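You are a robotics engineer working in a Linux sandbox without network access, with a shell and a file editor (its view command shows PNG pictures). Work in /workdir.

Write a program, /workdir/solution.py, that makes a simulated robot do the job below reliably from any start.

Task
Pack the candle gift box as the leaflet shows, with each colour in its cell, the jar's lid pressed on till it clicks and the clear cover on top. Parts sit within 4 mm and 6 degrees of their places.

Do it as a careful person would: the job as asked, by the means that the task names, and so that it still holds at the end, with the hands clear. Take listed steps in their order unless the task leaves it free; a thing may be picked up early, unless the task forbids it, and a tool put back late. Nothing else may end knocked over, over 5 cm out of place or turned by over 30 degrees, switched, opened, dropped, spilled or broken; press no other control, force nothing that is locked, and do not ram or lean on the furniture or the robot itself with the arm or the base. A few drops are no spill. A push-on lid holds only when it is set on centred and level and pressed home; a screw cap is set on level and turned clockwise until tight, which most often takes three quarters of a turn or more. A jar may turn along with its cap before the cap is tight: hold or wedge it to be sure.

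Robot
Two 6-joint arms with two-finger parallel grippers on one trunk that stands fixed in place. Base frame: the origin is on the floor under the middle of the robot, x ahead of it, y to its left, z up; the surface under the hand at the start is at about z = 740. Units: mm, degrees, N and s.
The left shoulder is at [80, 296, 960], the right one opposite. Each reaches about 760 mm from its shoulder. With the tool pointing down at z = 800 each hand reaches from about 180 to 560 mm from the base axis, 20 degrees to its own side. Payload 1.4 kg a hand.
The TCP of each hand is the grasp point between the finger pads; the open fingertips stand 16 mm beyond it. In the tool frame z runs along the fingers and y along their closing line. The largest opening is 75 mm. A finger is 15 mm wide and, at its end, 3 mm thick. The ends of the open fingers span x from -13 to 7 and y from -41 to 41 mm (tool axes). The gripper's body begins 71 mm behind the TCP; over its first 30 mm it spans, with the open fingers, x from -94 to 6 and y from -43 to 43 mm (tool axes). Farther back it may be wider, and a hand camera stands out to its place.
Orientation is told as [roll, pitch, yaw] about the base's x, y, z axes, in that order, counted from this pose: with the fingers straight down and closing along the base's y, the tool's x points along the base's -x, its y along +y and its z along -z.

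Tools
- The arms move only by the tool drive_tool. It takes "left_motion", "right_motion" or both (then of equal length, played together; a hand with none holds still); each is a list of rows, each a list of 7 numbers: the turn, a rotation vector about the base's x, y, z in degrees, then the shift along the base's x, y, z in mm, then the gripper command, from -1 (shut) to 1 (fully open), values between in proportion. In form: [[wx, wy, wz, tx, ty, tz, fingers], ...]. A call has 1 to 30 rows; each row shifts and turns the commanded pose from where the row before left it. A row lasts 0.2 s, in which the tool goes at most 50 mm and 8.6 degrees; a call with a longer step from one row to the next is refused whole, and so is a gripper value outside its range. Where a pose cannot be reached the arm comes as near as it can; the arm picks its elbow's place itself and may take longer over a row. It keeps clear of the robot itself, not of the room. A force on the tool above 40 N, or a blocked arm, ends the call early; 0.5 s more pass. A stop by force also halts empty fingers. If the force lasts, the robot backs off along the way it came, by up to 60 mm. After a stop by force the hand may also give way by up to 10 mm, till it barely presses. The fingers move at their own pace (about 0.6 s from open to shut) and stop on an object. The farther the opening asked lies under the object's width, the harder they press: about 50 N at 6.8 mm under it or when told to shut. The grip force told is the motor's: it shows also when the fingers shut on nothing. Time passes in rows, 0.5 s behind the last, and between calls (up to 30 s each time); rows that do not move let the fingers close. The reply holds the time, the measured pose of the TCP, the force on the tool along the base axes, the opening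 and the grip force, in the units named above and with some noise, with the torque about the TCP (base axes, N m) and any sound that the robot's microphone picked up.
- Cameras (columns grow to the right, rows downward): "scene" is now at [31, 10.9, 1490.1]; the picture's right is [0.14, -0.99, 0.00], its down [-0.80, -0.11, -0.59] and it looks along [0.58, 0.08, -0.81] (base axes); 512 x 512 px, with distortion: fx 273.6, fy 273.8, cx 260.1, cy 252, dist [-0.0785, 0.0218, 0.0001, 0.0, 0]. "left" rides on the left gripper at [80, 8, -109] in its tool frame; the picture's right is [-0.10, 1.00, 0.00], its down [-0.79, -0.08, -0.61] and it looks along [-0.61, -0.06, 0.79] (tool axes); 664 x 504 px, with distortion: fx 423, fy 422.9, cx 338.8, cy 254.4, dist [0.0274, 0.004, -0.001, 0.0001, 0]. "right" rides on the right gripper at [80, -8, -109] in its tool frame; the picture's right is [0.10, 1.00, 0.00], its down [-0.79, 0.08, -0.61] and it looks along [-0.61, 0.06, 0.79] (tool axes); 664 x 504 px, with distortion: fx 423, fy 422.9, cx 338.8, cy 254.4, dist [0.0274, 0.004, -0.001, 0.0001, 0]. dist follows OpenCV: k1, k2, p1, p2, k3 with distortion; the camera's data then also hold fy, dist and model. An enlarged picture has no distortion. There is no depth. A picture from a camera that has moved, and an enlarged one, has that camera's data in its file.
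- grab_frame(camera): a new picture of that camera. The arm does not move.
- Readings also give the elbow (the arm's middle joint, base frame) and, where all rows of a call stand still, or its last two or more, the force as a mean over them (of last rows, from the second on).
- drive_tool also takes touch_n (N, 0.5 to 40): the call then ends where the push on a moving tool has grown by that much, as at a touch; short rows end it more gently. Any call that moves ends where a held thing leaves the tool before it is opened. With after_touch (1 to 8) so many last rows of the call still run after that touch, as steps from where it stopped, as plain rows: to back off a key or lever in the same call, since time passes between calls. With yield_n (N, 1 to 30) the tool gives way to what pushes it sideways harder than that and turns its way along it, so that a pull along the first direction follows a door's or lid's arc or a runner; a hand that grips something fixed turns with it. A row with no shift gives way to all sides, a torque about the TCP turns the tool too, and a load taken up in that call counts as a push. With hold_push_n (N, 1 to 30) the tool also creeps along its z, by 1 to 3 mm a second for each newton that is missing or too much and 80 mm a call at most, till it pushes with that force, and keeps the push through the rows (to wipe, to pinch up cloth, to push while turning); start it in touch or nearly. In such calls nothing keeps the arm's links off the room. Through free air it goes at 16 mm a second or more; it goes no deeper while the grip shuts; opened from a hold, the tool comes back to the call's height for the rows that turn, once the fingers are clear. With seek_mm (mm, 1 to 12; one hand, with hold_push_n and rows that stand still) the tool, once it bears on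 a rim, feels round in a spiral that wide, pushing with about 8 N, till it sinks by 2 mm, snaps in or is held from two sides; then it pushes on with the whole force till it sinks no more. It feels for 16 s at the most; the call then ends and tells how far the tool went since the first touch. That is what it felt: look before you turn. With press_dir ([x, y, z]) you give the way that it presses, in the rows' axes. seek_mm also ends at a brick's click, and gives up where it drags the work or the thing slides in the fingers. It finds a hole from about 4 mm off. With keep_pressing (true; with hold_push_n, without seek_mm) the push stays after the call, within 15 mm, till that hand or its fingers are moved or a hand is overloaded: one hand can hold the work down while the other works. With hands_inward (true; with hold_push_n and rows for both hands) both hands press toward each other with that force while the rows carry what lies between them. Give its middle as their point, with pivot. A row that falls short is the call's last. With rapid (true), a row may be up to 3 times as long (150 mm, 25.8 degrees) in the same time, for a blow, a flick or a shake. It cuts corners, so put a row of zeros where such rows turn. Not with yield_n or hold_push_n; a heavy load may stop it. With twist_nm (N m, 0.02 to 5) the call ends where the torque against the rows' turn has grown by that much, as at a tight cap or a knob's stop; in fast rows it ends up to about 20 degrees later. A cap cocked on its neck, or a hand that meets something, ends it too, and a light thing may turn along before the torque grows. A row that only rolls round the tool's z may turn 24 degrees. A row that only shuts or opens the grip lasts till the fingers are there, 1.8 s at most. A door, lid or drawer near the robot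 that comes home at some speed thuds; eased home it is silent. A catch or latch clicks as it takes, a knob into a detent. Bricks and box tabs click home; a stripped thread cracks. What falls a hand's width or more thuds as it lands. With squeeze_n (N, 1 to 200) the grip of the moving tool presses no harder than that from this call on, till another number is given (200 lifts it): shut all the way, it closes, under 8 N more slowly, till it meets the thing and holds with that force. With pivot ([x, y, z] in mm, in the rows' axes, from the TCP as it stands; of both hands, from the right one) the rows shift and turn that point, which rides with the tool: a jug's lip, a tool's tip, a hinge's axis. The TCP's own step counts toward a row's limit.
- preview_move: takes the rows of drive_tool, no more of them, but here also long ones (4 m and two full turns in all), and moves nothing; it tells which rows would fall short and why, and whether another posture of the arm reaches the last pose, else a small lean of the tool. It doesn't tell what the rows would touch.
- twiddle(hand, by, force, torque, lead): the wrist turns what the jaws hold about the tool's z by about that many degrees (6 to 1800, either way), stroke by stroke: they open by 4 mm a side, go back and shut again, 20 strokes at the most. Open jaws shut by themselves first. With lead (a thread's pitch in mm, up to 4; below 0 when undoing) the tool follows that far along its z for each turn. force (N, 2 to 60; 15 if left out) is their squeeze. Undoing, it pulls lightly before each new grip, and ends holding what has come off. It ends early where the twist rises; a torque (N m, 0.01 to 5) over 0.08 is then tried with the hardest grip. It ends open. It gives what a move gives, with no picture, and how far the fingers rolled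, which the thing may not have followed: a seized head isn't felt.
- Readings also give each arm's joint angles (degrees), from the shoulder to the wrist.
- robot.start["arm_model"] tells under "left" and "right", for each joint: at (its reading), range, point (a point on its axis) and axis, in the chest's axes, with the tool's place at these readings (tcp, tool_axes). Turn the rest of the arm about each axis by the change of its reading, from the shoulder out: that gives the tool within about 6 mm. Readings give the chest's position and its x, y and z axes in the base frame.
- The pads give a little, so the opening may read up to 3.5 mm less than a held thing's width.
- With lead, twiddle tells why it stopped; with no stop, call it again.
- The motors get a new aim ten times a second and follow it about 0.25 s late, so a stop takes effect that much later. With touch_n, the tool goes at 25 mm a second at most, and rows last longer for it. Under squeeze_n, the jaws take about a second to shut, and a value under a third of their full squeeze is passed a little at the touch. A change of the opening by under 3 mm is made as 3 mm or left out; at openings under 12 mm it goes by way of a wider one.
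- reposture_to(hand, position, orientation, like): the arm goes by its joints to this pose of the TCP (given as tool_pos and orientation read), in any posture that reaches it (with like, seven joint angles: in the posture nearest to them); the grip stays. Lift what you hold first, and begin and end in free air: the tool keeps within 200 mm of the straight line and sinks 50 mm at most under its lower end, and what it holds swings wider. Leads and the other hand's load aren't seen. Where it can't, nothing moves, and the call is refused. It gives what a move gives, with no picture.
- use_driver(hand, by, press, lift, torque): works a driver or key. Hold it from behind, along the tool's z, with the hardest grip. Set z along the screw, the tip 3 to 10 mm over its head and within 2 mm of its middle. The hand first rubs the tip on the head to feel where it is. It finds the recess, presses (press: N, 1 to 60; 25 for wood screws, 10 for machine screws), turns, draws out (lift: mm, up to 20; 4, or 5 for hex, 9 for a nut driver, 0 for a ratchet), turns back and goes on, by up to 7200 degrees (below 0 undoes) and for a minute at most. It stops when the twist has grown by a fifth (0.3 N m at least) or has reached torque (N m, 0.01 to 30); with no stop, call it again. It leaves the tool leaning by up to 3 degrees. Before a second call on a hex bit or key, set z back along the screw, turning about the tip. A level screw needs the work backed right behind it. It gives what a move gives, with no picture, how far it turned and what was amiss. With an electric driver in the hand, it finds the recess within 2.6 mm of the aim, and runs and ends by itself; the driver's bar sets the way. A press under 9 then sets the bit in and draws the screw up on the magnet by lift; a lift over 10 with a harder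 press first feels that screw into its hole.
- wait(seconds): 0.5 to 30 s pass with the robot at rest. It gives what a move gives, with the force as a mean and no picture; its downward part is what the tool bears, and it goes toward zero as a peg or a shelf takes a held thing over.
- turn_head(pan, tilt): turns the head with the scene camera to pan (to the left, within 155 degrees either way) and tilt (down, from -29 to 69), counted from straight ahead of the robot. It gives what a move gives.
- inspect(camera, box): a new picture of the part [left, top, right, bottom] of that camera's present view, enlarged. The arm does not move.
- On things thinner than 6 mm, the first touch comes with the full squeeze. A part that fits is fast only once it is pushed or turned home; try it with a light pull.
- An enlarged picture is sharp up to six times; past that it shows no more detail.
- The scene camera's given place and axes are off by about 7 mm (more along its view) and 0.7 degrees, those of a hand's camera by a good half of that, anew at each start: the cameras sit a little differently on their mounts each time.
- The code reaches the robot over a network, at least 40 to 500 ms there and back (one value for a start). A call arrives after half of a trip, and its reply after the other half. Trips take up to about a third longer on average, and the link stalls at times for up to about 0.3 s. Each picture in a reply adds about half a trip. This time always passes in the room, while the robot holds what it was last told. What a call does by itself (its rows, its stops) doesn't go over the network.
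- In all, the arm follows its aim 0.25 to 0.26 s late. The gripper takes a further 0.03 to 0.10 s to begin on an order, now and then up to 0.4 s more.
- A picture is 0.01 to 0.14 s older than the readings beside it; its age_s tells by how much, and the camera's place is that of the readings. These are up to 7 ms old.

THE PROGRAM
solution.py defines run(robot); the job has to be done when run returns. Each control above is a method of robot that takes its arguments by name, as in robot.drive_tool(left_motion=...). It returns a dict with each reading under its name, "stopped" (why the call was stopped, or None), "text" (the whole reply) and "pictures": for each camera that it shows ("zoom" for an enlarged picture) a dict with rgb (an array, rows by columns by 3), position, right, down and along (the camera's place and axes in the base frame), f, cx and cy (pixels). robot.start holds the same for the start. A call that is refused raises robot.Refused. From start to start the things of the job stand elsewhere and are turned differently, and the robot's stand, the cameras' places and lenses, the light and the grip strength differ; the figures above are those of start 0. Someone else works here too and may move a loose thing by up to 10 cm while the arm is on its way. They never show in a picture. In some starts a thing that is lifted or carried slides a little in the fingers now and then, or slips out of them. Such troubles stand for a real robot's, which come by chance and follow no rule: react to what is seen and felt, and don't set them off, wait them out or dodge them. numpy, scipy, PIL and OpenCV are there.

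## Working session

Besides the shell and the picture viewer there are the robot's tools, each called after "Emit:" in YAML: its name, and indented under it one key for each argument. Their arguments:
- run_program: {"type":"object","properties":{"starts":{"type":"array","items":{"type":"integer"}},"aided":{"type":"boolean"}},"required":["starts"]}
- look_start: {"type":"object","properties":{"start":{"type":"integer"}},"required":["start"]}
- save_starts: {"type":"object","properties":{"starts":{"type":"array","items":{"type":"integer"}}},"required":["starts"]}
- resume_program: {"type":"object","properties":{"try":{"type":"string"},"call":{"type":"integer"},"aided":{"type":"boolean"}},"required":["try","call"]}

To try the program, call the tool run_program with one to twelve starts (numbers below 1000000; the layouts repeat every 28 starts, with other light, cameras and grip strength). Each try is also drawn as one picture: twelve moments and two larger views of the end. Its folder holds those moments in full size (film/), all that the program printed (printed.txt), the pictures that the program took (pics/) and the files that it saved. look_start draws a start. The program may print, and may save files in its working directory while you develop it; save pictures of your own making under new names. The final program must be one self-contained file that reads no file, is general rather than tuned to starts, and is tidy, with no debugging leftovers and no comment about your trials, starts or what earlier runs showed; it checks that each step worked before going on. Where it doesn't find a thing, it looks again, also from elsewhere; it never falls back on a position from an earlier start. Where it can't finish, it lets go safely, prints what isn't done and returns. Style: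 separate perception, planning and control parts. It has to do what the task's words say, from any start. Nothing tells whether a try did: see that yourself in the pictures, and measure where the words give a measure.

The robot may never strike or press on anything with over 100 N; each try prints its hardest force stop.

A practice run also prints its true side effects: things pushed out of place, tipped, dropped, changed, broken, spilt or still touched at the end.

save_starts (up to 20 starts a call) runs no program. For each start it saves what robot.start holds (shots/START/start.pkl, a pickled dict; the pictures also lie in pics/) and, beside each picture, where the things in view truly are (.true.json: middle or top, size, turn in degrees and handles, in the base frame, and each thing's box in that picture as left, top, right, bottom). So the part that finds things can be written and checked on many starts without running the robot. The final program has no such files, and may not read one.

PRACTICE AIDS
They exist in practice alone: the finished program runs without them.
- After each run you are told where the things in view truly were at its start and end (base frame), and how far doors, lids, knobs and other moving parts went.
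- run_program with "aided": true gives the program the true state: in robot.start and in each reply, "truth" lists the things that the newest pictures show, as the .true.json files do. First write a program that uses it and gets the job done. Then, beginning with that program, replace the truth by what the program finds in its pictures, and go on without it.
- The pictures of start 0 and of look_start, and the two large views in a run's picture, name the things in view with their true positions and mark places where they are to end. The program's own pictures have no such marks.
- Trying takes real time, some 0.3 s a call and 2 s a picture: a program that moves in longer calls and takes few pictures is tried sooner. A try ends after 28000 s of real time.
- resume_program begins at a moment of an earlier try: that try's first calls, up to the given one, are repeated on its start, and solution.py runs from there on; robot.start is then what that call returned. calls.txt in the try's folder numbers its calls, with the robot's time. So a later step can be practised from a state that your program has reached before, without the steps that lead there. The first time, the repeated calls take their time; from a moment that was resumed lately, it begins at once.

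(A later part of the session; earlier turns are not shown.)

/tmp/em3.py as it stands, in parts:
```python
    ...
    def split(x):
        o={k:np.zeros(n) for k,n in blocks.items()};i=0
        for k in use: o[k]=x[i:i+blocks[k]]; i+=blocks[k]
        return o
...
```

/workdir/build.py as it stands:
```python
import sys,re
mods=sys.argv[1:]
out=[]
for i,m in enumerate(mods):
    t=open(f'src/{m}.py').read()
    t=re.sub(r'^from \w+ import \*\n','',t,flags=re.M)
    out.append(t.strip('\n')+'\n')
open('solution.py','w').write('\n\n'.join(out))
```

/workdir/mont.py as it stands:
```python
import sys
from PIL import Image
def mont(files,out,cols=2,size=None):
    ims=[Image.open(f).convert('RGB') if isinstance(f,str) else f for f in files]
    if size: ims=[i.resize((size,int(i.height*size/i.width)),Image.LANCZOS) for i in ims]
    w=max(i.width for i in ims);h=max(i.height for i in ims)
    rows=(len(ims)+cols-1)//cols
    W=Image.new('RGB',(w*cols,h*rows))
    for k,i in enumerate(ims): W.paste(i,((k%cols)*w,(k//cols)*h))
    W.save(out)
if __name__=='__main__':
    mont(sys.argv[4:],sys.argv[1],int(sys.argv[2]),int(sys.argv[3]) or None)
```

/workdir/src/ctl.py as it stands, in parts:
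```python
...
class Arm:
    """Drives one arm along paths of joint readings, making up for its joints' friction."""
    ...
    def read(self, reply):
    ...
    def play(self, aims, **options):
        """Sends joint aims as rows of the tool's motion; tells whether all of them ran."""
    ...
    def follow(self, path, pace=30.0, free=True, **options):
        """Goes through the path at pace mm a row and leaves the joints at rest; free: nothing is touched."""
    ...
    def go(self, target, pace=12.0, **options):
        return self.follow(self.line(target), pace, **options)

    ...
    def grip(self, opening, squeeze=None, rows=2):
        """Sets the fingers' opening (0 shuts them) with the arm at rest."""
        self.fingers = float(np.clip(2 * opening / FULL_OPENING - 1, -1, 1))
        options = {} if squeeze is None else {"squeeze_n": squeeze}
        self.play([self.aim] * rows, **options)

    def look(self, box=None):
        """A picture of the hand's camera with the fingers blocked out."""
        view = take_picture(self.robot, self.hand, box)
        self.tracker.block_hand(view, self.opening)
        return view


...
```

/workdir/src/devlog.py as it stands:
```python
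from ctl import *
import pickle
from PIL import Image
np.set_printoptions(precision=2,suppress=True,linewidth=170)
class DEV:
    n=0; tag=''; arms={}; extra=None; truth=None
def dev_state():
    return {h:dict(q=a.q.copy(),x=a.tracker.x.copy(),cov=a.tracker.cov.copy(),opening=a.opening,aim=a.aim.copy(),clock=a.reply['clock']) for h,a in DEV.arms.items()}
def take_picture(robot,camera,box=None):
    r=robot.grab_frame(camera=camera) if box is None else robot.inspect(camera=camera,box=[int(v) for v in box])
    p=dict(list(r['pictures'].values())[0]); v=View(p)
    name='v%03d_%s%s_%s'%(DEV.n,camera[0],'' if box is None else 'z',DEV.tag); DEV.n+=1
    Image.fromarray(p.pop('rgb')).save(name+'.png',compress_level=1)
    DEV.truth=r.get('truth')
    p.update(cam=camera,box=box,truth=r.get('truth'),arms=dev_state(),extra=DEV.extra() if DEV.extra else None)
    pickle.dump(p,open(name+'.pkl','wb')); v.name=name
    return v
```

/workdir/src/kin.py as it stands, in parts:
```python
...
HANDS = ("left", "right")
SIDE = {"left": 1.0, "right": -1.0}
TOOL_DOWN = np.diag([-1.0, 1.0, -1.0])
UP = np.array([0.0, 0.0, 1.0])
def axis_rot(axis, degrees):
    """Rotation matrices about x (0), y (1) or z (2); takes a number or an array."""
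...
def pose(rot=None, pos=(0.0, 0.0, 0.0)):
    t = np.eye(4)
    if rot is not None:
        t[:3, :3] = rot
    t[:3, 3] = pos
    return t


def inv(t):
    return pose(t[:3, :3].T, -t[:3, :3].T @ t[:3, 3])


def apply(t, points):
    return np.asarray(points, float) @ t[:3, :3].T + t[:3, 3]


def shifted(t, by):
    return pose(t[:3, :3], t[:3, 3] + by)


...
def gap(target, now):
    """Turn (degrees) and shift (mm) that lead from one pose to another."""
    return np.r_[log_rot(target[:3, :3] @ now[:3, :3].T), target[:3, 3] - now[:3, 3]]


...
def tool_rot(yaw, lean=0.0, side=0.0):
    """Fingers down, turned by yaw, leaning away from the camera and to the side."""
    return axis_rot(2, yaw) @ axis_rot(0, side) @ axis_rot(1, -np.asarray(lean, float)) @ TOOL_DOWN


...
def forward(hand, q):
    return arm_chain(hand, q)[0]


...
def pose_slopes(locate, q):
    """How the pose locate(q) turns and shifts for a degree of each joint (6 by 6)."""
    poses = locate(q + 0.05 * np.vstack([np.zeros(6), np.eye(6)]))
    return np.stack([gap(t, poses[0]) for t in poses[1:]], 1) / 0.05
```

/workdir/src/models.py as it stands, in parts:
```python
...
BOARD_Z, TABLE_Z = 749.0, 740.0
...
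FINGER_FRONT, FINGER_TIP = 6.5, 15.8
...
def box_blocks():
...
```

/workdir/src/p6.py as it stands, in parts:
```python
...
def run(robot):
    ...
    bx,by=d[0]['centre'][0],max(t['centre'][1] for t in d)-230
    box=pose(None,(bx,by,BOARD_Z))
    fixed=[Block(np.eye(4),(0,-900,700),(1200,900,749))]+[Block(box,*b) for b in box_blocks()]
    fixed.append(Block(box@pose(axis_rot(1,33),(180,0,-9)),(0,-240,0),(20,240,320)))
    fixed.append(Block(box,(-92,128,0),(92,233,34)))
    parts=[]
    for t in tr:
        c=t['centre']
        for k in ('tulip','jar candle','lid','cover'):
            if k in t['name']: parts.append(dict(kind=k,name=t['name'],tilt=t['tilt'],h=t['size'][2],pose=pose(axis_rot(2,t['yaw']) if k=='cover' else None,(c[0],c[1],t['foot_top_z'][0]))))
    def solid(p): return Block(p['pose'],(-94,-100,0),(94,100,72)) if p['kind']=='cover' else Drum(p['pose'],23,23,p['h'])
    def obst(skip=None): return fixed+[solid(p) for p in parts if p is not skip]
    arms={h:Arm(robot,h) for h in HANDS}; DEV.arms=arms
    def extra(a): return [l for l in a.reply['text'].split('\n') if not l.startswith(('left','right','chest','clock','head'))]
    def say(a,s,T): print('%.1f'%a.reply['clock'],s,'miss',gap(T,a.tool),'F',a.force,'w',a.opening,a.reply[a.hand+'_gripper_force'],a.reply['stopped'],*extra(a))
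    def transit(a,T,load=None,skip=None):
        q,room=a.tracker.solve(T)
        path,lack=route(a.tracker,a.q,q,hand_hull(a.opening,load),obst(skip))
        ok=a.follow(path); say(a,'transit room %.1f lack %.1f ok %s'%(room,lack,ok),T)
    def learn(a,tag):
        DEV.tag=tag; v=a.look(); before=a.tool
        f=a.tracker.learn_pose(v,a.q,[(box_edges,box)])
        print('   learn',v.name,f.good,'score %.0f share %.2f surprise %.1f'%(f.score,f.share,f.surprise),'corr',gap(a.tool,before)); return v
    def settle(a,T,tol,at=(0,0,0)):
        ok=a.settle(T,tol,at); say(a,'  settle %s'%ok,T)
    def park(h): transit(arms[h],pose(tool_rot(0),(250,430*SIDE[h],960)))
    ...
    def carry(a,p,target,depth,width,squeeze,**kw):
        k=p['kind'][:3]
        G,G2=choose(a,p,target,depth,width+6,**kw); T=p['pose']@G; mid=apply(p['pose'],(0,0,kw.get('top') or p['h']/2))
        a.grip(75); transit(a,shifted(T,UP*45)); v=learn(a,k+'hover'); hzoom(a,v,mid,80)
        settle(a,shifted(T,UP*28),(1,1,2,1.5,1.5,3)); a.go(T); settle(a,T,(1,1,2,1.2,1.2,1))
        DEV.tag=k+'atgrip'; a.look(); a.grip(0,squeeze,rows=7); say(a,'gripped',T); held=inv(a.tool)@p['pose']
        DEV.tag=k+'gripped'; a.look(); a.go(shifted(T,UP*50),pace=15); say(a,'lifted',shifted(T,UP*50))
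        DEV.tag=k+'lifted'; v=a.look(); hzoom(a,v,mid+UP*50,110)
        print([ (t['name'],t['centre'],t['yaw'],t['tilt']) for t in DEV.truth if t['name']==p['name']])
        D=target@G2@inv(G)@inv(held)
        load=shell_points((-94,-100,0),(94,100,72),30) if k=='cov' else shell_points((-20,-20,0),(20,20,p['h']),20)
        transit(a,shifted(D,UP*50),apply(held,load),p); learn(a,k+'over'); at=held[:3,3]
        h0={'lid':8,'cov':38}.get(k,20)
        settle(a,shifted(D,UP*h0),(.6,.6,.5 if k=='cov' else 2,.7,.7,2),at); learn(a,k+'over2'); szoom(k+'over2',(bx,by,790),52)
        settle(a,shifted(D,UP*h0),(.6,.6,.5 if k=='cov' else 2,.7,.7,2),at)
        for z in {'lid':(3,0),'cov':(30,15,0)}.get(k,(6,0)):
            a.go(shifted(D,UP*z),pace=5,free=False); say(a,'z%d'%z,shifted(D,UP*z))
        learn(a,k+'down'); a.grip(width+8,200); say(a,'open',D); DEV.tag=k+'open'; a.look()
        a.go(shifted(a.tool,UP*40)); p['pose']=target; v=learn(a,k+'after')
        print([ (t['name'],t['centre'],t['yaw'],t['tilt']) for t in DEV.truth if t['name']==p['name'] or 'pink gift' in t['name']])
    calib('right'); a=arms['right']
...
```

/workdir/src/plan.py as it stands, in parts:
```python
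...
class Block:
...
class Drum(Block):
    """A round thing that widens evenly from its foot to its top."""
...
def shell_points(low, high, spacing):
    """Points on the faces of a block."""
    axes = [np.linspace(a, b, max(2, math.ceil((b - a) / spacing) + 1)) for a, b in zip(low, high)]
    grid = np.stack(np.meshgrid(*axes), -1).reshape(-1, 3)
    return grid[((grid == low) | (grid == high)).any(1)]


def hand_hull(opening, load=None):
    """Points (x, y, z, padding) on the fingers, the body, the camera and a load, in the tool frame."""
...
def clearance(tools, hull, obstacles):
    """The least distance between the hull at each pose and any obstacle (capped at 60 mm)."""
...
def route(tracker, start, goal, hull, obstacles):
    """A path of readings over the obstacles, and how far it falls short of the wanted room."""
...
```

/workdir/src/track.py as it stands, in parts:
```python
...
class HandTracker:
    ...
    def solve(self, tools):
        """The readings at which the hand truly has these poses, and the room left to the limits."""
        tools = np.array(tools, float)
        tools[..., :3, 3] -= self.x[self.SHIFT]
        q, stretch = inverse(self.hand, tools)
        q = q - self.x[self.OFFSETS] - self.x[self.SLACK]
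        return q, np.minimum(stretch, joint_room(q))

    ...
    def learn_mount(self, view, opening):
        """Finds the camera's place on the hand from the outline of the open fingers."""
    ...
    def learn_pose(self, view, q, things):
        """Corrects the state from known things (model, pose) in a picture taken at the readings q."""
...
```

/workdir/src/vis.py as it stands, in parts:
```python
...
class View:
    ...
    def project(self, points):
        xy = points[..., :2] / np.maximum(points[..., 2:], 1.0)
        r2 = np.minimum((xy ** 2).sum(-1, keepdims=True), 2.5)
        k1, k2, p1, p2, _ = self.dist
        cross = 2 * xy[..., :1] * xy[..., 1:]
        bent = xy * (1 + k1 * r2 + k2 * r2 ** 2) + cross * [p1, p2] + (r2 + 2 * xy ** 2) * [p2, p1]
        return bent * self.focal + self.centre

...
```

View /tmp/m1.png

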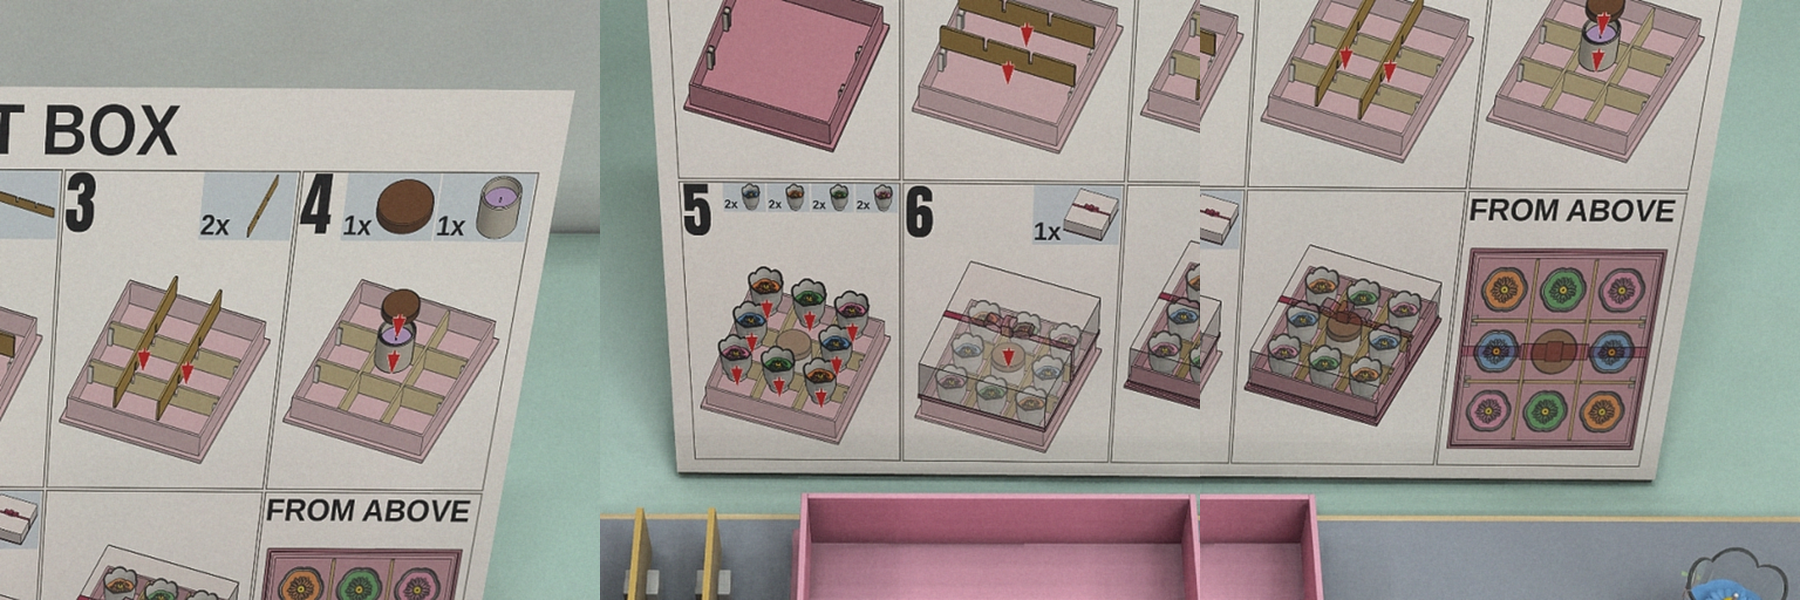

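View /tmp/m2.png

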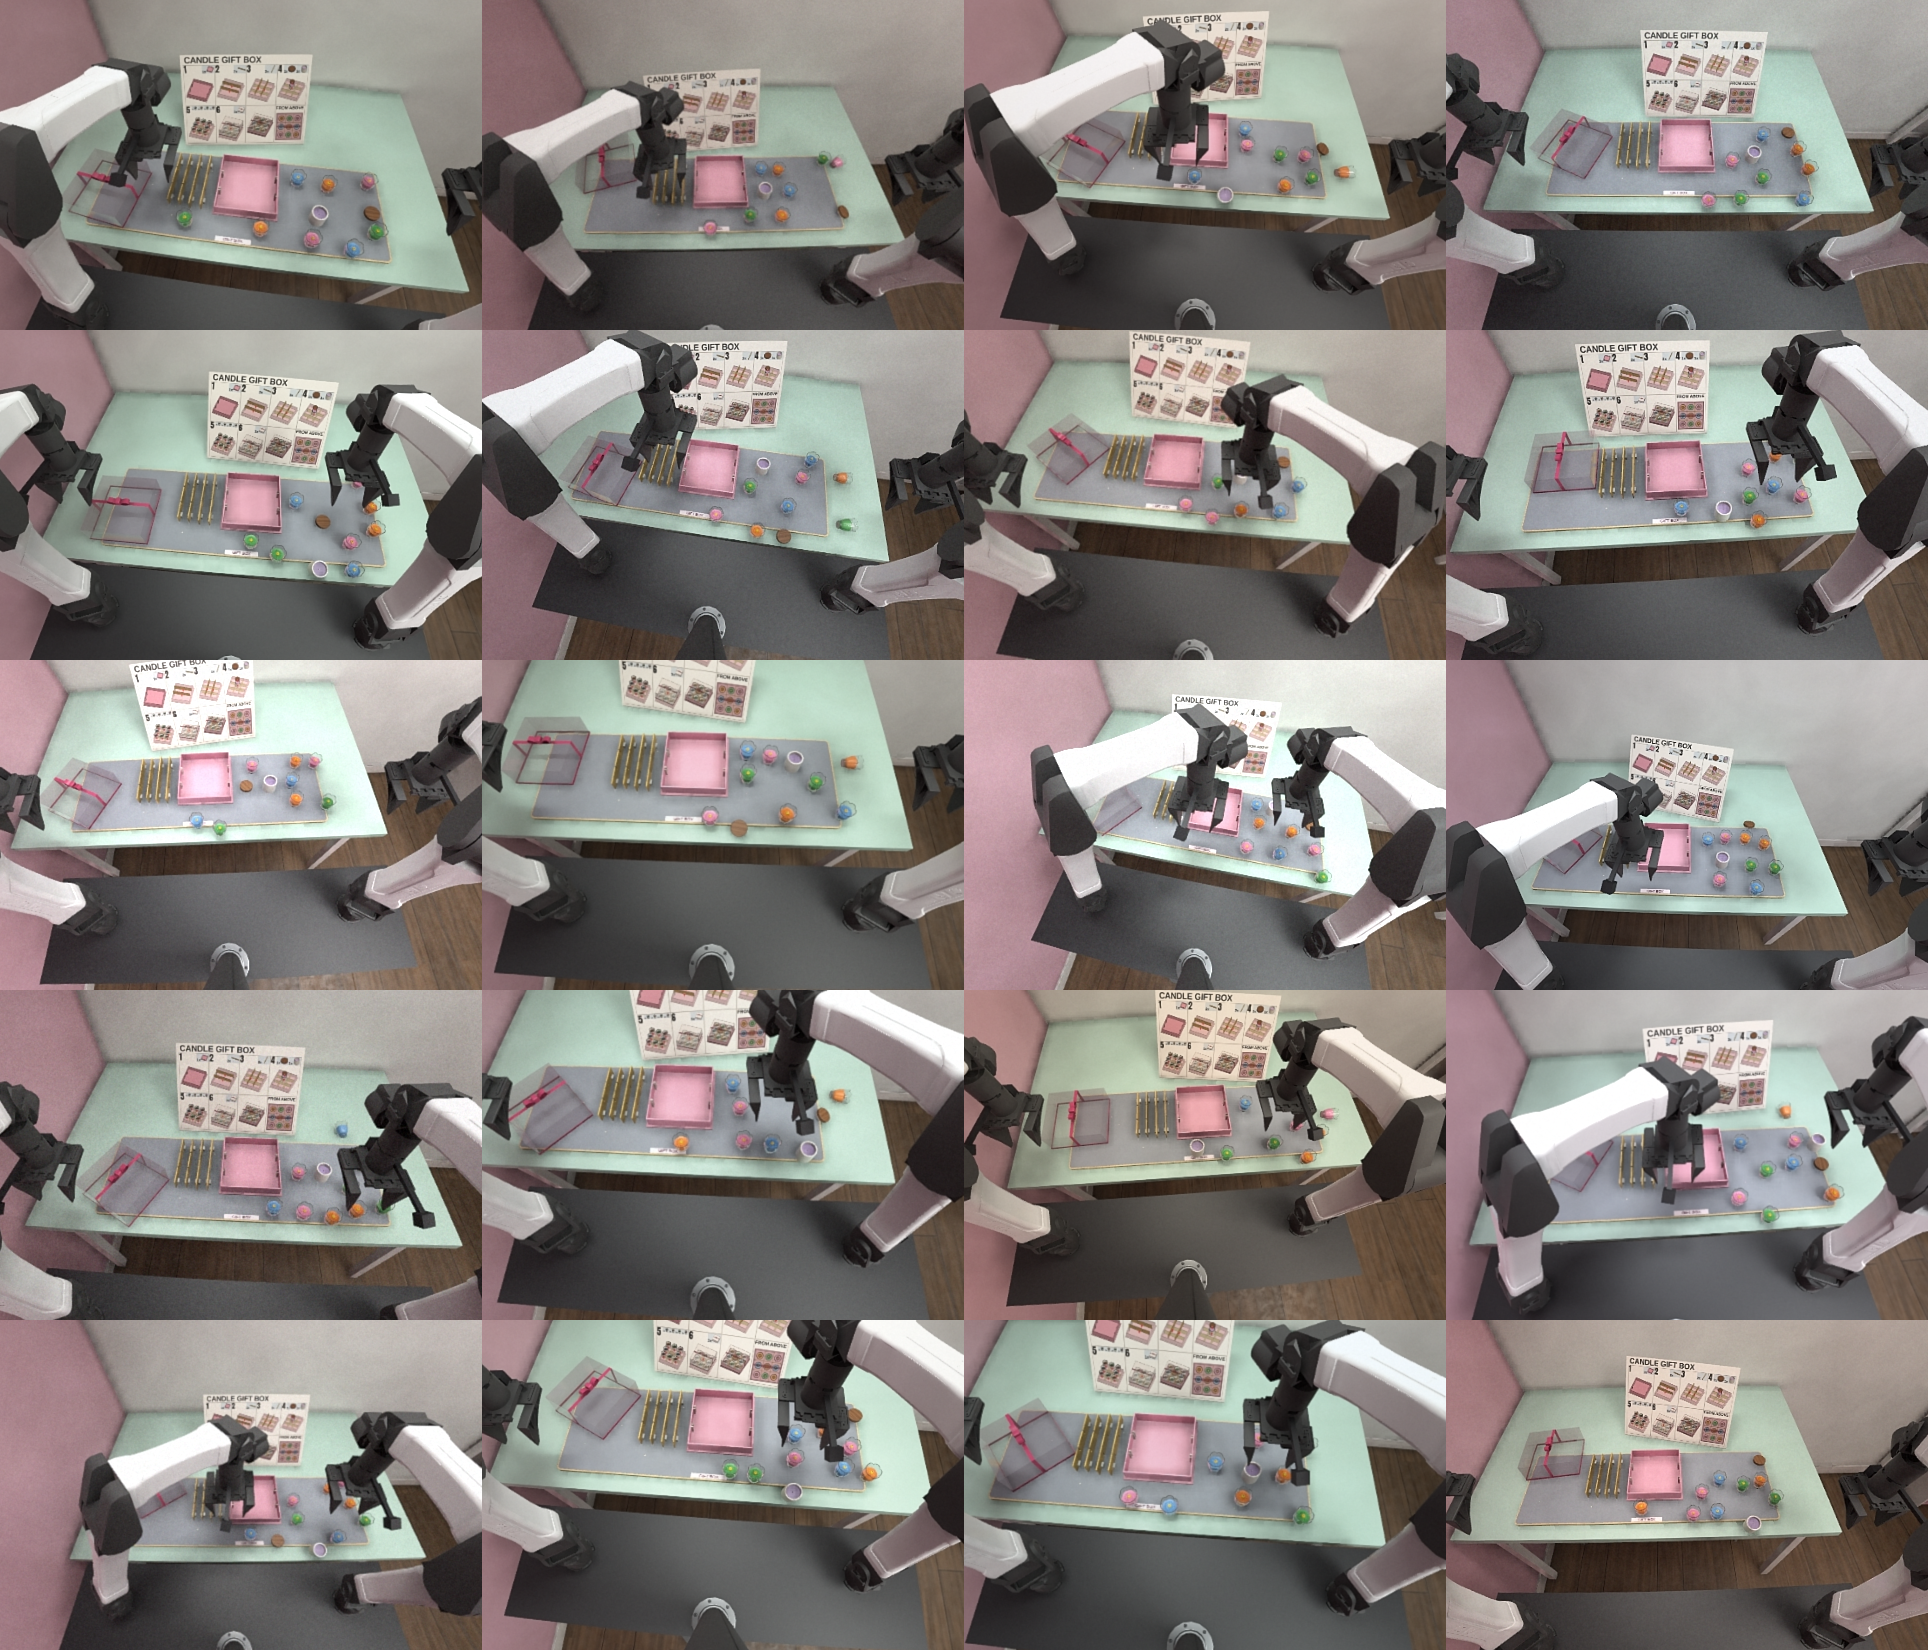

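```bash
cd /workdir && cat >> src/devlog.py <<'EOF'
LOG=open('log.txt','w',buffering=1) if __name__!='solution' and __name__!='devlog' else None
def log(*a): print(*a,file=LOG)
PLAYS=[]
_play=Arm.play
def _logged_play(self,aims,**o):
    q0=self.q.copy(); a0=self.aim.copy(); r=_play(self,aims,**o)
    PLAYS.append(dict(hand=self.hand,q0=q0,aim0=a0,aims=np.atleast_2d(aims).copy(),q=self.q.copy(),lead=self.lead.copy(),F=self.force.copy(),T=np.array(self.reply[self.hand+'_wrist_torque']),ok=r,clock=self.reply['clock'],tag=DEV.tag,w=self.opening))
    if len(PLAYS)%10==0: pickle.dump(PLAYS,open('plays.pkl','wb'))
    return r
Arm.play=_logged_play
EOF
cat > src/p7.py <<'EOF'
from devlog import *
from plan import *
import traceback
PAD=np.array([[x,0,z] for z in np.linspace(-20,FINGER_TIP,37) for x in np.linspace(np.interp(z,[-28,-15,-3,6,15.8],[-45,-33,-20.6,-13.6,-4.5]),6.5,9)])
def grasp(yaw,lean,point,depth):
    rot=tool_rot(yaw,lean); pad=PAD@rot.T; low=pad[:,2].min(); ins=pad[pad[:,2]<low+depth]
    return pose(rot,np.array(point,float)-[ins[:,0].mean(),ins[:,1].mean(),low+depth])
def run(robot):
    arms={h:Arm(robot,h) for h in HANDS}; DEV.arms=arms
    def extra(a): return [l for l in a.reply['text'].split('\n') if not l.startswith(('left','right','chest','clock','head'))]
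    def say(a,s,T): log('%.1f'%a.reply['clock'],s,'miss',gap(T,a.tool),'F',a.force,'w',a.opening,a.reply[a.hand+'_gripper_force'],a.reply['stopped'],*extra(a))
    obst=lambda skip: [Block(np.eye(4),(0,-900,700),(1200,900,840))]
    def transit(a,T,load=None,skip=None):
        q,room=a.tracker.solve(T)
        path,lack=route(a.tracker,a.q,q,hand_hull(a.opening,load),obst(skip))
        ok=a.follow(path); say(a,'transit room %.1f lack %.1f ok %s'%(room,lack,ok),T)
    def park(h): transit(arms[h],pose(tool_rot(35*SIDE[h]),(200,440*SIDE[h],960)))
    for h in HANDS: park(h)
    robot.turn_head(pan=0,tilt=55)
    DEV.tag='all'; sv=take_picture(robot,'scene'); tr=DEV.truth
    d=[t for t in tr if t['name'].startswith('short')]
    bx,by=d[0]['centre'][0],max(t['centre'][1] for t in d)-230
    box=pose(None,(bx,by,BOARD_Z)); DEV.extra=lambda:dict(box=box)
    fixed=[Block(np.eye(4),(0,-900,700),(1200,900,740)),Block(box,(-185,-415,-9),(115,465,0))]+[Block(box,*b) for b in box_blocks()]
    fixed.append(Block(box@pose(axis_rot(1,33),(170,0,-9)),(0,-260,0),(20,260,320)))
    fixed.append(Block(box,(-92,128,0),(92,233,34)))
    parts=[]
    for t in tr:
        c=t['centre']
        for k in ('tulip','jar candle','lid','cover'):
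            if k in t['name']: parts.append(dict(kind=k,name=t['name'],tilt=t['tilt'],h=t['size'][2] if t['tilt']<40 else 44,pose=pose(axis_rot(2,t['yaw']) if k=='cover' else None,(c[0],c[1],c[2]-(t['size'][2]/2 if t['tilt']<40 else 20)))))
    def solid(p): return Block(p['pose'],(-94,-100,0),(94,100,72)) if p['kind']=='cover' else Drum(p['pose'],*([23,23] if p['tilt']<5 else [32,32]),p['h'])
    obst=lambda skip: fixed+[solid(p) for p in parts if p is not skip]
    def learn(a,tag):
        DEV.tag=tag; v=a.look(); before=a.tool
        f=a.tracker.learn_pose(v,a.q,[(box_edges,box)])
        log('   learn',v.name,f.good,'score %.0f share %.2f surprise %.1f'%(f.score,f.share,f.surprise),'corr',gap(a.tool,before)); return f.good
    def settle(a,T,tol,at=(0,0,0)):
        ok=a.settle(T,tol,at); say(a,'  settle %s'%ok,T)
    def szoom(tag,pt,half=43):
        DEV.tag=tag; c=np.clip(sv.project(apply(inv(sv.told),pt)),half,512-half); return take_picture(robot,'scene',[c[0]-half,c[1]-half,c[0]+half,c[1]+half])
    szoom('box',(bx,by,770),50); szoom('rack',(bx,by+180,770),50); szoom('leaf',(bx+240,by,840),80)
    for dx,dy in ((-30,400),(-90,30),(-100,-300),(90,-330)): szoom('tile',(bx+dx,by+dy,770),80)
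    def calib(h):
        a=arms[h]; s=SIDE[h]
        DEV.tag='mount'; log('mount',a.tracker.learn_mount(take_picture(robot,h),a.opening)); n=0
        for yaw,lean,p in ((-40,20,(-110,80,135)),(-80,30,(-60,110,120)),(0,25,(-110,60,120)),(-30,30,(-140,110,150))):
            T=pose(tool_rot(yaw*s,lean),box[:3,3]+np.array(p)*[1,s,1])
            if a.tracker.solve(T)[1]>3 and n<3: transit(a,T); n+=learn(a,'cal')
        assert n
    def choose(a,p,target,depth,op,yaws=range(-120,121,10),top=None,lift=0):
        best=None
        for lean in range(0,50,5):
            Gs=np.array([grasp(y,lean,(0,0,top or p['h']),depth) for y in yaws]); res=[]
            for base,o in ((shifted(p['pose'],UP*lift),op+12),(target,op)):
                Ts=base@Gs; Us=Ts.copy(); Us[:,2,3]+=45
                room=np.minimum(a.tracker.solve(Ts)[1],a.tracker.solve(Us)[1])
                res.append(np.minimum(room,12)*2+np.minimum(clearance(Ts,hand_hull(o),obst(p)),6)*3-1000*(room<2)-lean*.1-np.abs(a.tracker.solve(Ts)[0][:,5])*.02)
            if p['kind']=='cover':
                i,j=res[0].argmax(),res[1].argmax()
            else: i,j=res[0].argmax(),res[1].argmax()
            s=res[0][i]+res[1][j]
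            if best is None or s>best[0]: best=(s,Gs[i],Gs[j],lean,yaws[i],yaws[j])
        log('GRASP',p['name'],best[0],best[3:]); assert best[0]>0; return best[1:3]
    def truth(p): log([ (t['name'],t['centre'],t['yaw'],t['tilt']) for t in DEV.truth if t['name']==p['name'] or 'pink gift' in t['name']])
    def carry(a,p,target,depth,width,squeeze,**kw):
        k=p['kind'][:3]
        G,G2=choose(a,p,target,depth,width+6,**kw); T=p['pose']@G
        a.grip(min(75,width+24),200); transit(a,shifted(T,UP*40)); learn(a,k+'hover')
        settle(a,shifted(T,UP*22),(2,2,2,1.5,1.5,3)); a.go(T); settle(a,T,(2,2,2,1.2,1.2,1.5))
        DEV.tag=k+'atgrip'; a.look(); a.grip(0,squeeze,rows=7); say(a,'gripped',T); held=inv(a.tool)@p['pose']
        DEV.tag=k+'gripped'; a.look(); a.go(shifted(T,UP*45),pace=15); say(a,'lifted',shifted(T,UP*45))
        DEV.tag=k+'lifted'; v=a.look(); truth(p)
        D=target@G2@inv(G)@inv(held)
        load=shell_points((-94,-100,0),(94,100,72),30) if k=='cov' else shell_points((-20,-20,0),(20,20,p['h']),20)
        transit(a,shifted(D,UP*(70 if k=='cov' else 45)),apply(held,load),p); learn(a,k+'over'); at=held[:3,3]
        if k=='cov': szoom(k+'over',(bx,by,810),58)
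        h0=40 if k=='cov' else 15
        settle(a,shifted(D,UP*h0),(1.2,1.2,.5 if k=='cov' else 2,.8,.8,3),at); learn(a,k+'over2'); truth(p)
        if k=='cov': szoom(k+'over2',(bx,by,800),58)
        for z in {'cov':(28,12,0)}.get(k,(0,)):
            a.go(shifted(D,UP*z),pace=5,free=False); say(a,'z%d'%z,shifted(D,UP*z))
        a.grip(width+9,200); say(a,'open',D); DEV.tag=k+'open'; a.look()
        a.go(shifted(a.tool,UP*35)); p['pose']=target; learn(a,k+'after'); truth(p)
    def attempt(f,*x,**k):
        try: f(*x,**k)
        except (AssertionError,Blocked): log(traceback.format_exc()[-300:])
    calib('right'); a=arms['right']
    def peek(p):
        G,_=choose(a,p,shifted(p['pose'],UP*50),10,50,lift=50); transit(a,shifted(p['pose']@G,UP*50)); DEV.tag='peek'+p['kind'][:3]; a.look()
    for p in parts:
        if p['kind'] in('jar candle','lid') or (p['kind']=='tulip' and p['tilt']>3): attempt(peek,p)
    tul=[p for p in parts if p['kind']=='tulip' and p['tilt']<3]
    for p,c,sq in zip(tul[::2],((0,-58),(-62,-58)),(15,200)):
        attempt(carry,a,p,box@pose(None,(*c,5)),17,44,sq)
    # stiffness
    T=pose(tool_rot(20,15),box[:3,3]+[-30,20,5+16+30])
    if a.tracker.solve(T)[1]>5:
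        a.grip(0,20); transit(a,shifted(T,UP*50)); a.go(T); a.go(shifted(T,UP*-29),pace=5,free=False); DEV.tag='stiff'
        q0=a.q.copy(); J=pose_slopes(lambda q:forward('right',q),q0)[5]*180/np.pi/1000
        for f in (3,6,10,15,20,12,5,0):
            a.play([q0+a.lead[:,0]-np.degrees(J*f/np.array([80,80,80,20,10,10]))]*3); say(a,'press%d'%f,T)
        a.go(shifted(T,UP*50),free=False); DEV.tag='repo'
        for i in range(2):
            qa=a.q+a.lead[:,0]+i; Ta=forward('right',qa)
            try:
                a.read(robot.reposture_to(hand='right',position=Ta[:3,3].tolist(),orientation=Rotation.from_matrix(Ta[:3,:3]@TOOL_DOWN).as_euler('xyz',degrees=True).tolist(),like=np.insert(qa,2,0).tolist()))
                log('reposture',a.reply['clock'],a.q-qa,extra(a)); a.aim=qa
            except robot.Refused as e: log('refused',e)
            a.go(shifted(T,UP*70)); say(a,'after repo',shifted(T,UP*70))
    park('right'); szoom('two',(bx,by,770),50); calib('left'); a=arms['left']
    cov=[p for p in parts if p['kind']=='cover'][0]
    attempt(carry,a,cov,box@pose(axis_rot(2,90),(0,0,4)),13,24,200,yaws=[0,180],top=90)
    park('left'); szoom('end',(bx,by,790),56); pickle.dump(PLAYS,open('plays.pkl','wb'))
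EOF
python3 build.py kin vis models track plan ctl devlog p7 && python3 -c "import solution"
```

```text
(no output)
```

Emit:
run_program:
  starts: [2,10,13]
  aided: true

```text
start 2: the program ran to its end; ended at 223 s after 125 calls; force stops 0; side effects: none; picture: runs/010_start2/film.png
truly, at the start (base frame, mm): short card divider middle [483.0, 245.0, 766.0], turned 0.0 degrees; short card divider middle [483.0, 212.0, 766.0], turned 0.0 degrees; long card divider middle [483.0, 179.0, 766.0], turned 0.0 degrees; long card divider middle [483.0, 146.0, 766.0], turned 0.0 degrees; pink tulip gift candle middle [431.0, -330.0, 776.0], turned -10.0 degrees; pink tulip gift candle middle [457.0, -141.0, 776.0], turned -91.0 degrees; green tulip gift candle middle [352.0, -342.0, 776.0], turned 102.0 degrees; green tulip gift candle middle [427.0, -247.0, 776.0], turned -156.0 degrees; orange tulip gift candle middle [391.0, -466.0, 759.0], turned -170.0 degrees; orange tulip gift candle middle [319.0, -253.0, 776.0], turned 56.0 degrees; blue tulip gift candle middle [330.0, 25.0, 776.0], turned -115.0 degrees; blue tulip gift candle middle [518.0, -135.0, 776.0], turned -90.0 degrees; white jar candle middle [281.0, -70.0, 769.0], turned -126.0 degrees; clear box cover middle [408.0, 401.0, 794.0], turned 67.0 degrees; wooden jar lid middle [478.0, -411.0, 754.0], turned 153.0 degrees; gift box board middle [448.0, 40.0, 751.0], turned -90.0 degrees
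truly, at the end (base frame, mm): short card divider middle [483.0, 245.0, 766.0], turned 0.0 degrees; short card divider middle [483.0, 212.0, 766.0], turned 0.0 degrees; long card divider middle [483.0, 179.0, 766.0], turned 0.0 degrees; long card divider middle [483.0, 146.0, 766.0], turned 0.0 degrees; pink tulip gift candle middle [483.0, -47.0, 781.0], turned 97.0 degrees; pink tulip gift candle middle [457.0, -141.0, 776.0], turned -91.0 degrees; green tulip gift candle middle [420.0, -44.0, 781.0], turned 69.0 degrees; green tulip gift candle middle [427.0, -247.0, 776.0], turned -156.0 degrees; orange tulip gift candle middle [391.0, -466.0, 759.0], turned -170.0 degrees; orange tulip gift candle middle [319.0, -253.0, 776.0], turned 56.0 degrees; blue tulip gift candle middle [338.0, -65.0, 776.0], turned -104.0 degrees; blue tulip gift candle middle [518.0, -135.0, 776.0], turned -90.0 degrees; white jar candle middle [281.0, -70.0, 769.0], turned -126.0 degrees; clear box cover middle [484.0, 14.0, 799.0], turned -90.0 degrees; wooden jar lid middle [478.0, -411.0, 754.0], turned 153.0 degrees

start 10: the program ran to its end; ended at 210 s after 119 calls; force stops 0; side effects: none; picture: runs/010_start10/film.png
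truly, at the start (base frame, mm): short card divider middle [483.0, 245.0, 766.0], turned 0.0 degrees; short card divider middle [483.0, 212.0, 766.0], turned 0.0 degrees; long card divider middle [483.0, 179.0, 766.0], turned 0.0 degrees; long card divider middle [483.0, 146.0, 766.0], turned 0.0 degrees; pink tulip gift candle middle [334.0, -111.0, 776.0], turned -65.0 degrees; pink tulip gift candle middle [370.0, -352.0, 776.0], turned 106.0 degrees; green tulip gift candle middle [278.0, -376.0, 767.0], turned -12.0 degrees; green tulip gift candle middle [594.0, -352.0, 776.0], turned -17.0 degrees; orange tulip gift candle middle [427.0, -271.0, 776.0], turned 56.0 degrees; orange tulip gift candle middle [440.0, -149.0, 776.0], turned 165.0 degrees; blue tulip gift candle middle [331.0, -226.0, 776.0], turned -47.0 degrees; blue tulip gift candle middle [518.0, -135.0, 776.0], turned -90.0 degrees; white jar candle middle [519.0, -202.0, 773.0], turned -39.0 degrees; clear box cover middle [419.0, 445.0, 794.0], turned 144.0 degrees; wooden jar lid middle [482.0, -355.0, 757.0], turned 49.0 degrees; shallow pink gift box middle [483.0, 15.0, 768.0], turned -90.0 degrees
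truly, at the end (base frame, mm): short card divider middle [483.0, 245.0, 766.0], turned 0.0 degrees; short card divider middle [483.0, 212.0, 766.0], turned 0.0 degrees; long card divider middle [483.0, 179.0, 766.0], turned 0.0 degrees; long card divider middle [483.0, 146.0, 766.0], turned 0.0 degrees; pink tulip gift candle middle [481.0, -42.0, 781.0], turned -155.0 degrees; pink tulip gift candle middle [370.0, -352.0, 776.0], turned 106.0 degrees; green tulip gift candle middle [420.0, -44.0, 781.0], turned -31.0 degrees; green tulip gift candle middle [594.0, -352.0, 776.0], turned -17.0 degrees; orange tulip gift candle middle [427.0, -271.0, 776.0], turned 56.0 degrees; orange tulip gift candle middle [440.0, -149.0, 776.0], turned 165.0 degrees; blue tulip gift candle middle [331.0, -226.0, 776.0], turned -47.0 degrees; blue tulip gift candle middle [518.0, -135.0, 776.0], turned -90.0 degrees; white jar candle middle [519.0, -202.0, 773.0], turned -39.0 degrees; clear box cover middle [484.0, 16.0, 799.0], turned 90.0 degrees; wooden jar lid middle [482.0, -355.0, 757.0], turned 49.0 degrees

start 13: the program crashed; ended at 154 s after 83 calls; force stops 0; side effects: none; picture: runs/010_start13/film.png
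truly, at the start (base frame, mm): short card divider middle [483.0, 345.0, 766.0], turned 0.0 degrees; short card divider middle [483.0, 312.0, 766.0], turned 0.0 degrees; long card divider middle [483.0, 279.0, 766.0], turned 0.0 degrees; long card divider middle [483.0, 246.0, 766.0], turned 0.0 degrees; pink tulip gift candle middle [335.0, -67.0, 776.0], turned -17.0 degrees; pink tulip gift candle middle [440.0, -57.0, 776.0], turned 86.0 degrees; green tulip gift candle middle [664.0, -214.0, 759.0], turned -90.0 degrees; green tulip gift candle middle [526.0, -198.0, 776.0], turned 125.0 degrees; orange tulip gift candle middle [514.0, -364.0, 759.0], turned 150.0 degrees; orange tulip gift candle middle [321.0, 100.0, 776.0], turned 10.0 degrees; blue tulip gift candle middle [329.0, -143.0, 776.0], turned -35.0 degrees; blue tulip gift candle middle [518.0, -35.0, 776.0], turned -90.0 degrees; white jar candle middle [315.0, -239.0, 773.0], turned -102.0 degrees; clear box cover middle [416.0, 512.0, 794.0], turned 136.0 degrees; wooden jar lid middle [443.0, -306.0, 755.0], turned -45.0 degrees; shallow pink gift box middle [483.0, 115.0, 768.0], turned -90.0 degrees
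truly, at the end (base frame, mm): short card divider middle [483.0, 345.0, 766.0], turned 0.0 degrees; short card divider middle [483.0, 312.0, 766.0], turned 0.0 degrees; long card divider middle [483.0, 279.0, 766.0], turned 0.0 degrees; long card divider middle [483.0, 246.0, 766.0], turned 0.0 degrees; pink tulip gift candle middle [479.0, 55.0, 781.0], turned -17.0 degrees; pink tulip gift candle middle [440.0, -57.0, 776.0], turned 86.0 degrees; green tulip gift candle middle [664.0, -214.0, 759.0], turned -90.0 degrees; green tulip gift candle middle [420.0, 55.0, 781.0], turned 155.0 degrees; orange tulip gift candle middle [514.0, -364.0, 759.0], turned 150.0 degrees; orange tulip gift candle middle [321.0, 100.0, 776.0], turned 10.0 degrees; blue tulip gift candle middle [329.0, -143.0, 776.0], turned -35.0 degrees; blue tulip gift candle middle [518.0, -35.0, 776.0], turned -90.0 degrees; white jar candle middle [315.0, -239.0, 773.0], turned -102.0 degrees; clear box cover middle [416.0, 512.0, 794.0], turned 136.0 degrees; wooden jar lid middle [443.0, -306.0, 755.0], turned -45.0 degrees; gift box board middle [448.0, 140.0, 751.0], turned -90.0 degrees
Traceback (most recent call last):
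  File "solution.py", line 966, in run
    park('right'); szoom('two',(bx,by,770),50); calib('left'); a=arms['left']
                                                ~~~~~^^^^^^^^
  File "solution.py", line 905, in calib
    assert n
           ^
AssertionError
```

```bash
cd /workdir/runs; cut -c1-170 010_start2/log.txt | grep -v "transit\|learn.*hover\|learn.*peek" | tail -62; tail -12 010_start13/log.txt | cut -c1-170
```

```text
GRASP white jar candle 83.88270145945073 (0, 50, 50)
GRASP wooden jar lid 83.82124456945878 (0, -10, -10)
GRASP pink tulip gift candle 82.44101098315873 (0, 0, 110)
48.7   settle True miss [ 0.05 -1.34 -0.07 -0.27  0.51 -1.15] F [-1.7 -0.3  0.2] w 68.0 0.2 None
53.5   settle True miss [-0.04 -0.35  0.34  1.14 -0.01  0.06] F [-1.   0.  -0.4] w 68.0 0.2 None
57.7 gripped miss [-0.05 -0.29  0.44  0.82  0.2  -0.05] F [-2.7  0.3  0.5] w 42.1 16.8 None
60.3 lifted miss [-0.05 -0.11 -0.24 -2.4   0.38  2.96] F [ 2.9  0.1 -0.2] w 42.1 16.8 None
[('pink tulip gift candle', [435.0, -330.0, 818.0], -9.0, 1), ('pink tulip gift candle', [457.0, -141.0, 776.0], -91.0, 0), ('shallow pink gift box', [483.0, 15.0, 768.0]
   learn v019_r_tulover True score 239 share 0.75 surprise 4.1 corr [ 0.28 -0.12  0.03  0.95  2.4  -1.37]
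72.6   settle True miss [ 0.3  -0.09  0.15 -0.82  0.04  1.65] F [0.3 1.2 0.3] w 41.6 14.4 None
   learn v020_r_tulover2 True score 202 share 0.72 surprise 2.4 corr [-0.18  0.04 -0.18 -0.16 -1.06 -0.93]
[('pink tulip gift candle', [485.0, -46.0, 794.0], 97.0, 1), ('pink tulip gift candle', [457.0, -141.0, 776.0], -91.0, 0), ('shallow pink gift box', [483.0, 15.0, 768.0],
75.3 z0 miss [ 0.33 -0.63  0.    2.37  1.86  0.38] F [-0.5 -0.4 -0.6] w 41.6 14.5 None
76.6 open miss [ 0.34 -0.63 -0.09  2.56  1.56  0.28] F [-2.7 -1.6 -0.3] w 52.7 0.0 None
   learn v022_r_tulafter True score 254 share 0.80 surprise 0.9 corr [-0.03 -0.08 -0.15  0.23 -0.43  0.32]
[('pink tulip gift candle', [483.0, -46.0, 781.0], 97.0, 0), ('pink tulip gift candle', [457.0, -141.0, 776.0], -91.0, 0), ('shallow pink gift box', [483.0, 15.0, 768.0],
GRASP green tulip gift candle 82.55991102721994 (0, -10, -40)
90.3   settle True miss [-0.21 -0.71 -0.13  0.3   0.   -0.64] F [-0.8 -0.5 -1.3] w 67.8 0.0 None
92.0   settle True miss [ 0.23 -0.45  0.16  0.17  0.96  0.82] F [ 0.  -0.6 -1.6] w 67.8 0.1 None
94.8 gripped miss [ 0.25 -0.39  0.16  0.13  1.34  0.71] F [0.8 0.3 0.1] w 41.6 58.8 None
97.6 lifted miss [ 0.2   0.55 -0.03 -2.46 -0.41 -1.79] F [-1.6 -0.4 -1.8] w 41.6 59.0 None
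[('green tulip gift candle', [354.0, -341.0, 824.0], 102.0, 1), ('green tulip gift candle', [427.0, -247.0, 776.0], -156.0, 0), ('shallow pink gift box', [483.0, 15.0, 76
   learn v027_r_tulover True score 101 share 0.48 surprise 1.8 corr [ 0.09 -0.25 -0.16  1.5  -0.17  0.87]
108.1   settle True miss [ 0.38  0.09  0.02 -0.4   0.1  -0.96] F [ 2.   0.3 -1.5] w 41.6 58.9 None
   learn v028_r_tulover2 True score 89 share 0.50 surprise 1.6 corr [-0.01 -0.01 -0.08  0.68 -0.48 -0.08]
[('green tulip gift candle', [420.0, -45.0, 798.0], 72.0, 2), ('green tulip gift candle', [427.0, -247.0, 776.0], -156.0, 0), ('shallow pink gift box', [483.0, 15.0, 768.
111.0 z0 miss [-0.18  0.02 -0.05 -0.15 -0.69 -0.64] F [-2.5 -1.9 -1.3] w 41.0 56.5 None
112.3 open miss [-0.18  0.15 -0.15 -0.15 -1.3  -0.63] F [0.3 0.2 0.2] w 53.2 0.0 None
   learn v030_r_tulafter True score 126 share 0.58 surprise 0.4 corr [ 0.04 -0.09 -0.06  0.51  0.15 -0.04]
[('green tulip gift candle', [420.0, -44.0, 781.0], 69.0, 0), ('green tulip gift candle', [427.0, -247.0, 776.0], -156.0, 0), ('shallow pink gift box', [483.0, 15.0, 768.
130.8 press3 miss [-0.08  0.01 -0.13  0.82 -0.77 26.8 ] F [-1.8 -0.5  0. ] w 0.0 45.0 None
132.1 press6 miss [-0.03 -0.11 -0.12  0.92 -0.17 27.88] F [-2.7 -2.6  2.8] w 0.0 45.4 None
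133.4 press10 miss [ 0.   -0.19 -0.13  1.33 -0.26 28.67] F [0.1 1.8 7.2] w 0.0 45.1 None
134.7 press15 miss [ 0.06 -0.3  -0.12  1.81  0.24 29.57] F [ 0.1  0.6 12.2] w 0.0 45.0 None
136.0 press20 miss [ 0.18 -0.37 -0.18  2.04  0.55 30.95] F [ 1.9  3.4 19.2] w 0.0 44.8 None
137.3 press12 miss [ 0.05 -0.29 -0.21  1.83 -0.16 29.17] F [-4.7 -2.8  9.8] w 0.0 45.2 None
138.6 press5 miss [-0.08 -0.15 -0.13  0.7  -0.11 27.79] F [-1.8 -0.6  4.6] w 0.0 45.8 None
139.9 press0 miss [-0.16 -0.03 -0.14  0.41 -0.59 26.5 ] F [3.2 2.5 1.3] w 0.0 45.5 None
reposture 143.9 [-0.02  0.37  0.58 -0.12  0.05 -0.05] []
146.2 after repo miss [ 0.13 -0.29  0.11  0.9   0.17  2.2 ] F [-2.  -1.1 -1.4] w 0.0 44.8 None
reposture 147.1 [-0.37 -0.56  0.14 -0.82 -0.59 -0.82] []
148.6 after repo miss [ 0.07 -0.31 -0.11  1.15  0.42  2.47] F [ 3.1  2.5 -0.4] w 0.0 45.7 None
mount True
   learn v033_l_cal True score 308 share 0.65 surprise 2.1 corr [-0.27  0.93  3.35 -1.86  2.28  3.52]
   learn v034_l_cal True score 339 share 0.66 surprise 2.9 corr [-0.2  -0.32 -0.33  0.22 -0.86 -0.97]
   learn v035_l_cal True score 312 share 0.62 surprise 1.5 corr [-0.13  0.03  0.11 -0.84 -0.38 -0.76]
GRASP clear box cover 77.83735731975489 (20, 0, 180)
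177.1   settle True miss [-0.12 -0.55  0.13 -0.54 -0.09 -1.35] F [0.6 1.  0. ] w 48.1 0.0 None
180.3   settle True miss [-0.13 -0.1  -0.04 -0.42 -0.03  0.73] F [-0.7  0.3 -0.1] w 48.1 0.0 None
182.9 gripped miss [-0.13 -0.5  -0.08  0.99 -0.12  0.65] F [-2.  -0.5  0.1] w 19.2 58.9 None
185.7 lifted miss [ 0.34 -0.51  0.11  4.01  2.99  2.49] F [ 0.5 -0.1 -0.8] w 19.2 58.7 None
[('clear box cover', [407.0, 397.0, 837.0], 67.0, 1)]
   learn v040_l_covover True score 165 share 0.58 surprise 2.4 corr [-0.07  0.13 -0.2   0.11 -1.94 -2.61]
204.9   settle False miss [-0.45 -0.63 -0.01 -1.06 -0.24  2.07] F [-1.   0.2 -2.4] w 19.2 59.5 None
   learn v042_l_covover2 True score 147 share 0.52 surprise 0.4 corr [-0.07  0.01 -0.05 -0.26 -0.53  0.25]
[('clear box cover', [485.0, 13.0, 837.0], -90.0, 1), ('shallow pink gift box', [483.0, 15.0, 768.0], -90.0, 0)]
208.2 z28 miss [-0.3  -0.44  0.06  0.68 -0.62  1.49] F [ 4.3 -3.  -0.1] w 19.2 58.9 None
210.5 z12 miss [-0.21 -0.34  0.01  1.14 -0.51  3.18] F [-0.5  0.3 -1.5] w 19.2 59.2 None
212.2 z0 miss [-0.22 -0.34  0.01  0.72 -1.1  -4.21] F [ 0.  -0.7 -0.2] w 19.2 58.8 None
213.6 open miss [ 0.26  0.49  0.01 -2.68  1.27 -4.45] F [ 2.1 -1.8  0.8] w 33.2 0.1 None
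   learn v045_l_covafter True score 191 share 0.67 surprise 0.3 corr [-0.02  0.02 -0.04 -0.38 -0.37  0.33]
[('clear box cover', [484.0, 14.0, 799.0], -90.0, 0), ('shallow pink gift box', [483.0, 15.0, 768.0], -90.0, 0)]
   learn v031_r_tulafter True score 335 share 0.79 surprise 1.9 corr [-0.06  0.03 -0.17  0.41 -0.99  0.53]
[('green tulip gift candle', [664.0, -214.0, 759.0], -90.0, 84), ('green tulip gift candle', [420.0, 55.0, 781.0], 155.0, 0), ('shallow pink gift box', [483.0, 115.0, 768
135.1 transit room 17.3 lack -3.7 ok True miss [ 0.93  0.58 -0.43 -1.71  1.87 -4.99] F [-0.5  0.3  0.3] w 53.0 0.0 None
mount True
140.5 transit room 52.6 lack -32.0 ok True miss [-0.11 -0.7  -0.48  0.19 -1.49  2.11] F [ 0.1 -0.1 -0.2] w 75.0 0.0 None
   learn v034_l_cal False score 274 share 0.59 surprise 1.0 corr [0. 0. 0. 0. 0. 0.]
144.6 transit room 43.3 lack -32.0 ok True miss [-0.28 -0.25 -0.19  1.58 -1.39  0.39] F [-3.5 -0.2  0.1] w 75.0 0.0 None
   learn v035_l_cal False score 311 share 0.61 surprise 0.4 corr [0. 0. 0. 0. 0. 0.]
149.8 transit room 51.8 lack -32.0 ok True miss [-0.1  -0.4  -0.15  0.1  -1.3   2.2 ] F [ 0.9 -0.4 -0.2] w 75.0 0.0 None
   learn v036_l_cal False score 273 share 0.54 surprise 0.7 corr [0. 0. 0. 0. 0. 0.]
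153.6 transit room 41.1 lack -32.0 ok True miss [ 0.17  0.14 -0.05 -0.61  0.4  -1.48] F [ 0.4  0.6 -0.6] w 75.0 0.0 None
   learn v037_l_cal False score 260 share 0.56 surprise 1.0 corr [0. 0. 0. 0. 0. 0.]
```

```bash
cd /workdir/runs/010_start2 && python3 ../../mont.py /tmp/m1.png 4 450 $(ls v*peek*.png) $(ls v*tulgripped.png v*tulover2.png | head -3) $(ls v*tulafter.png| tail -1) $(ls v*cov*.png | grep -v "open\|atgrip") v*end.png
```

```text
(no output)
```

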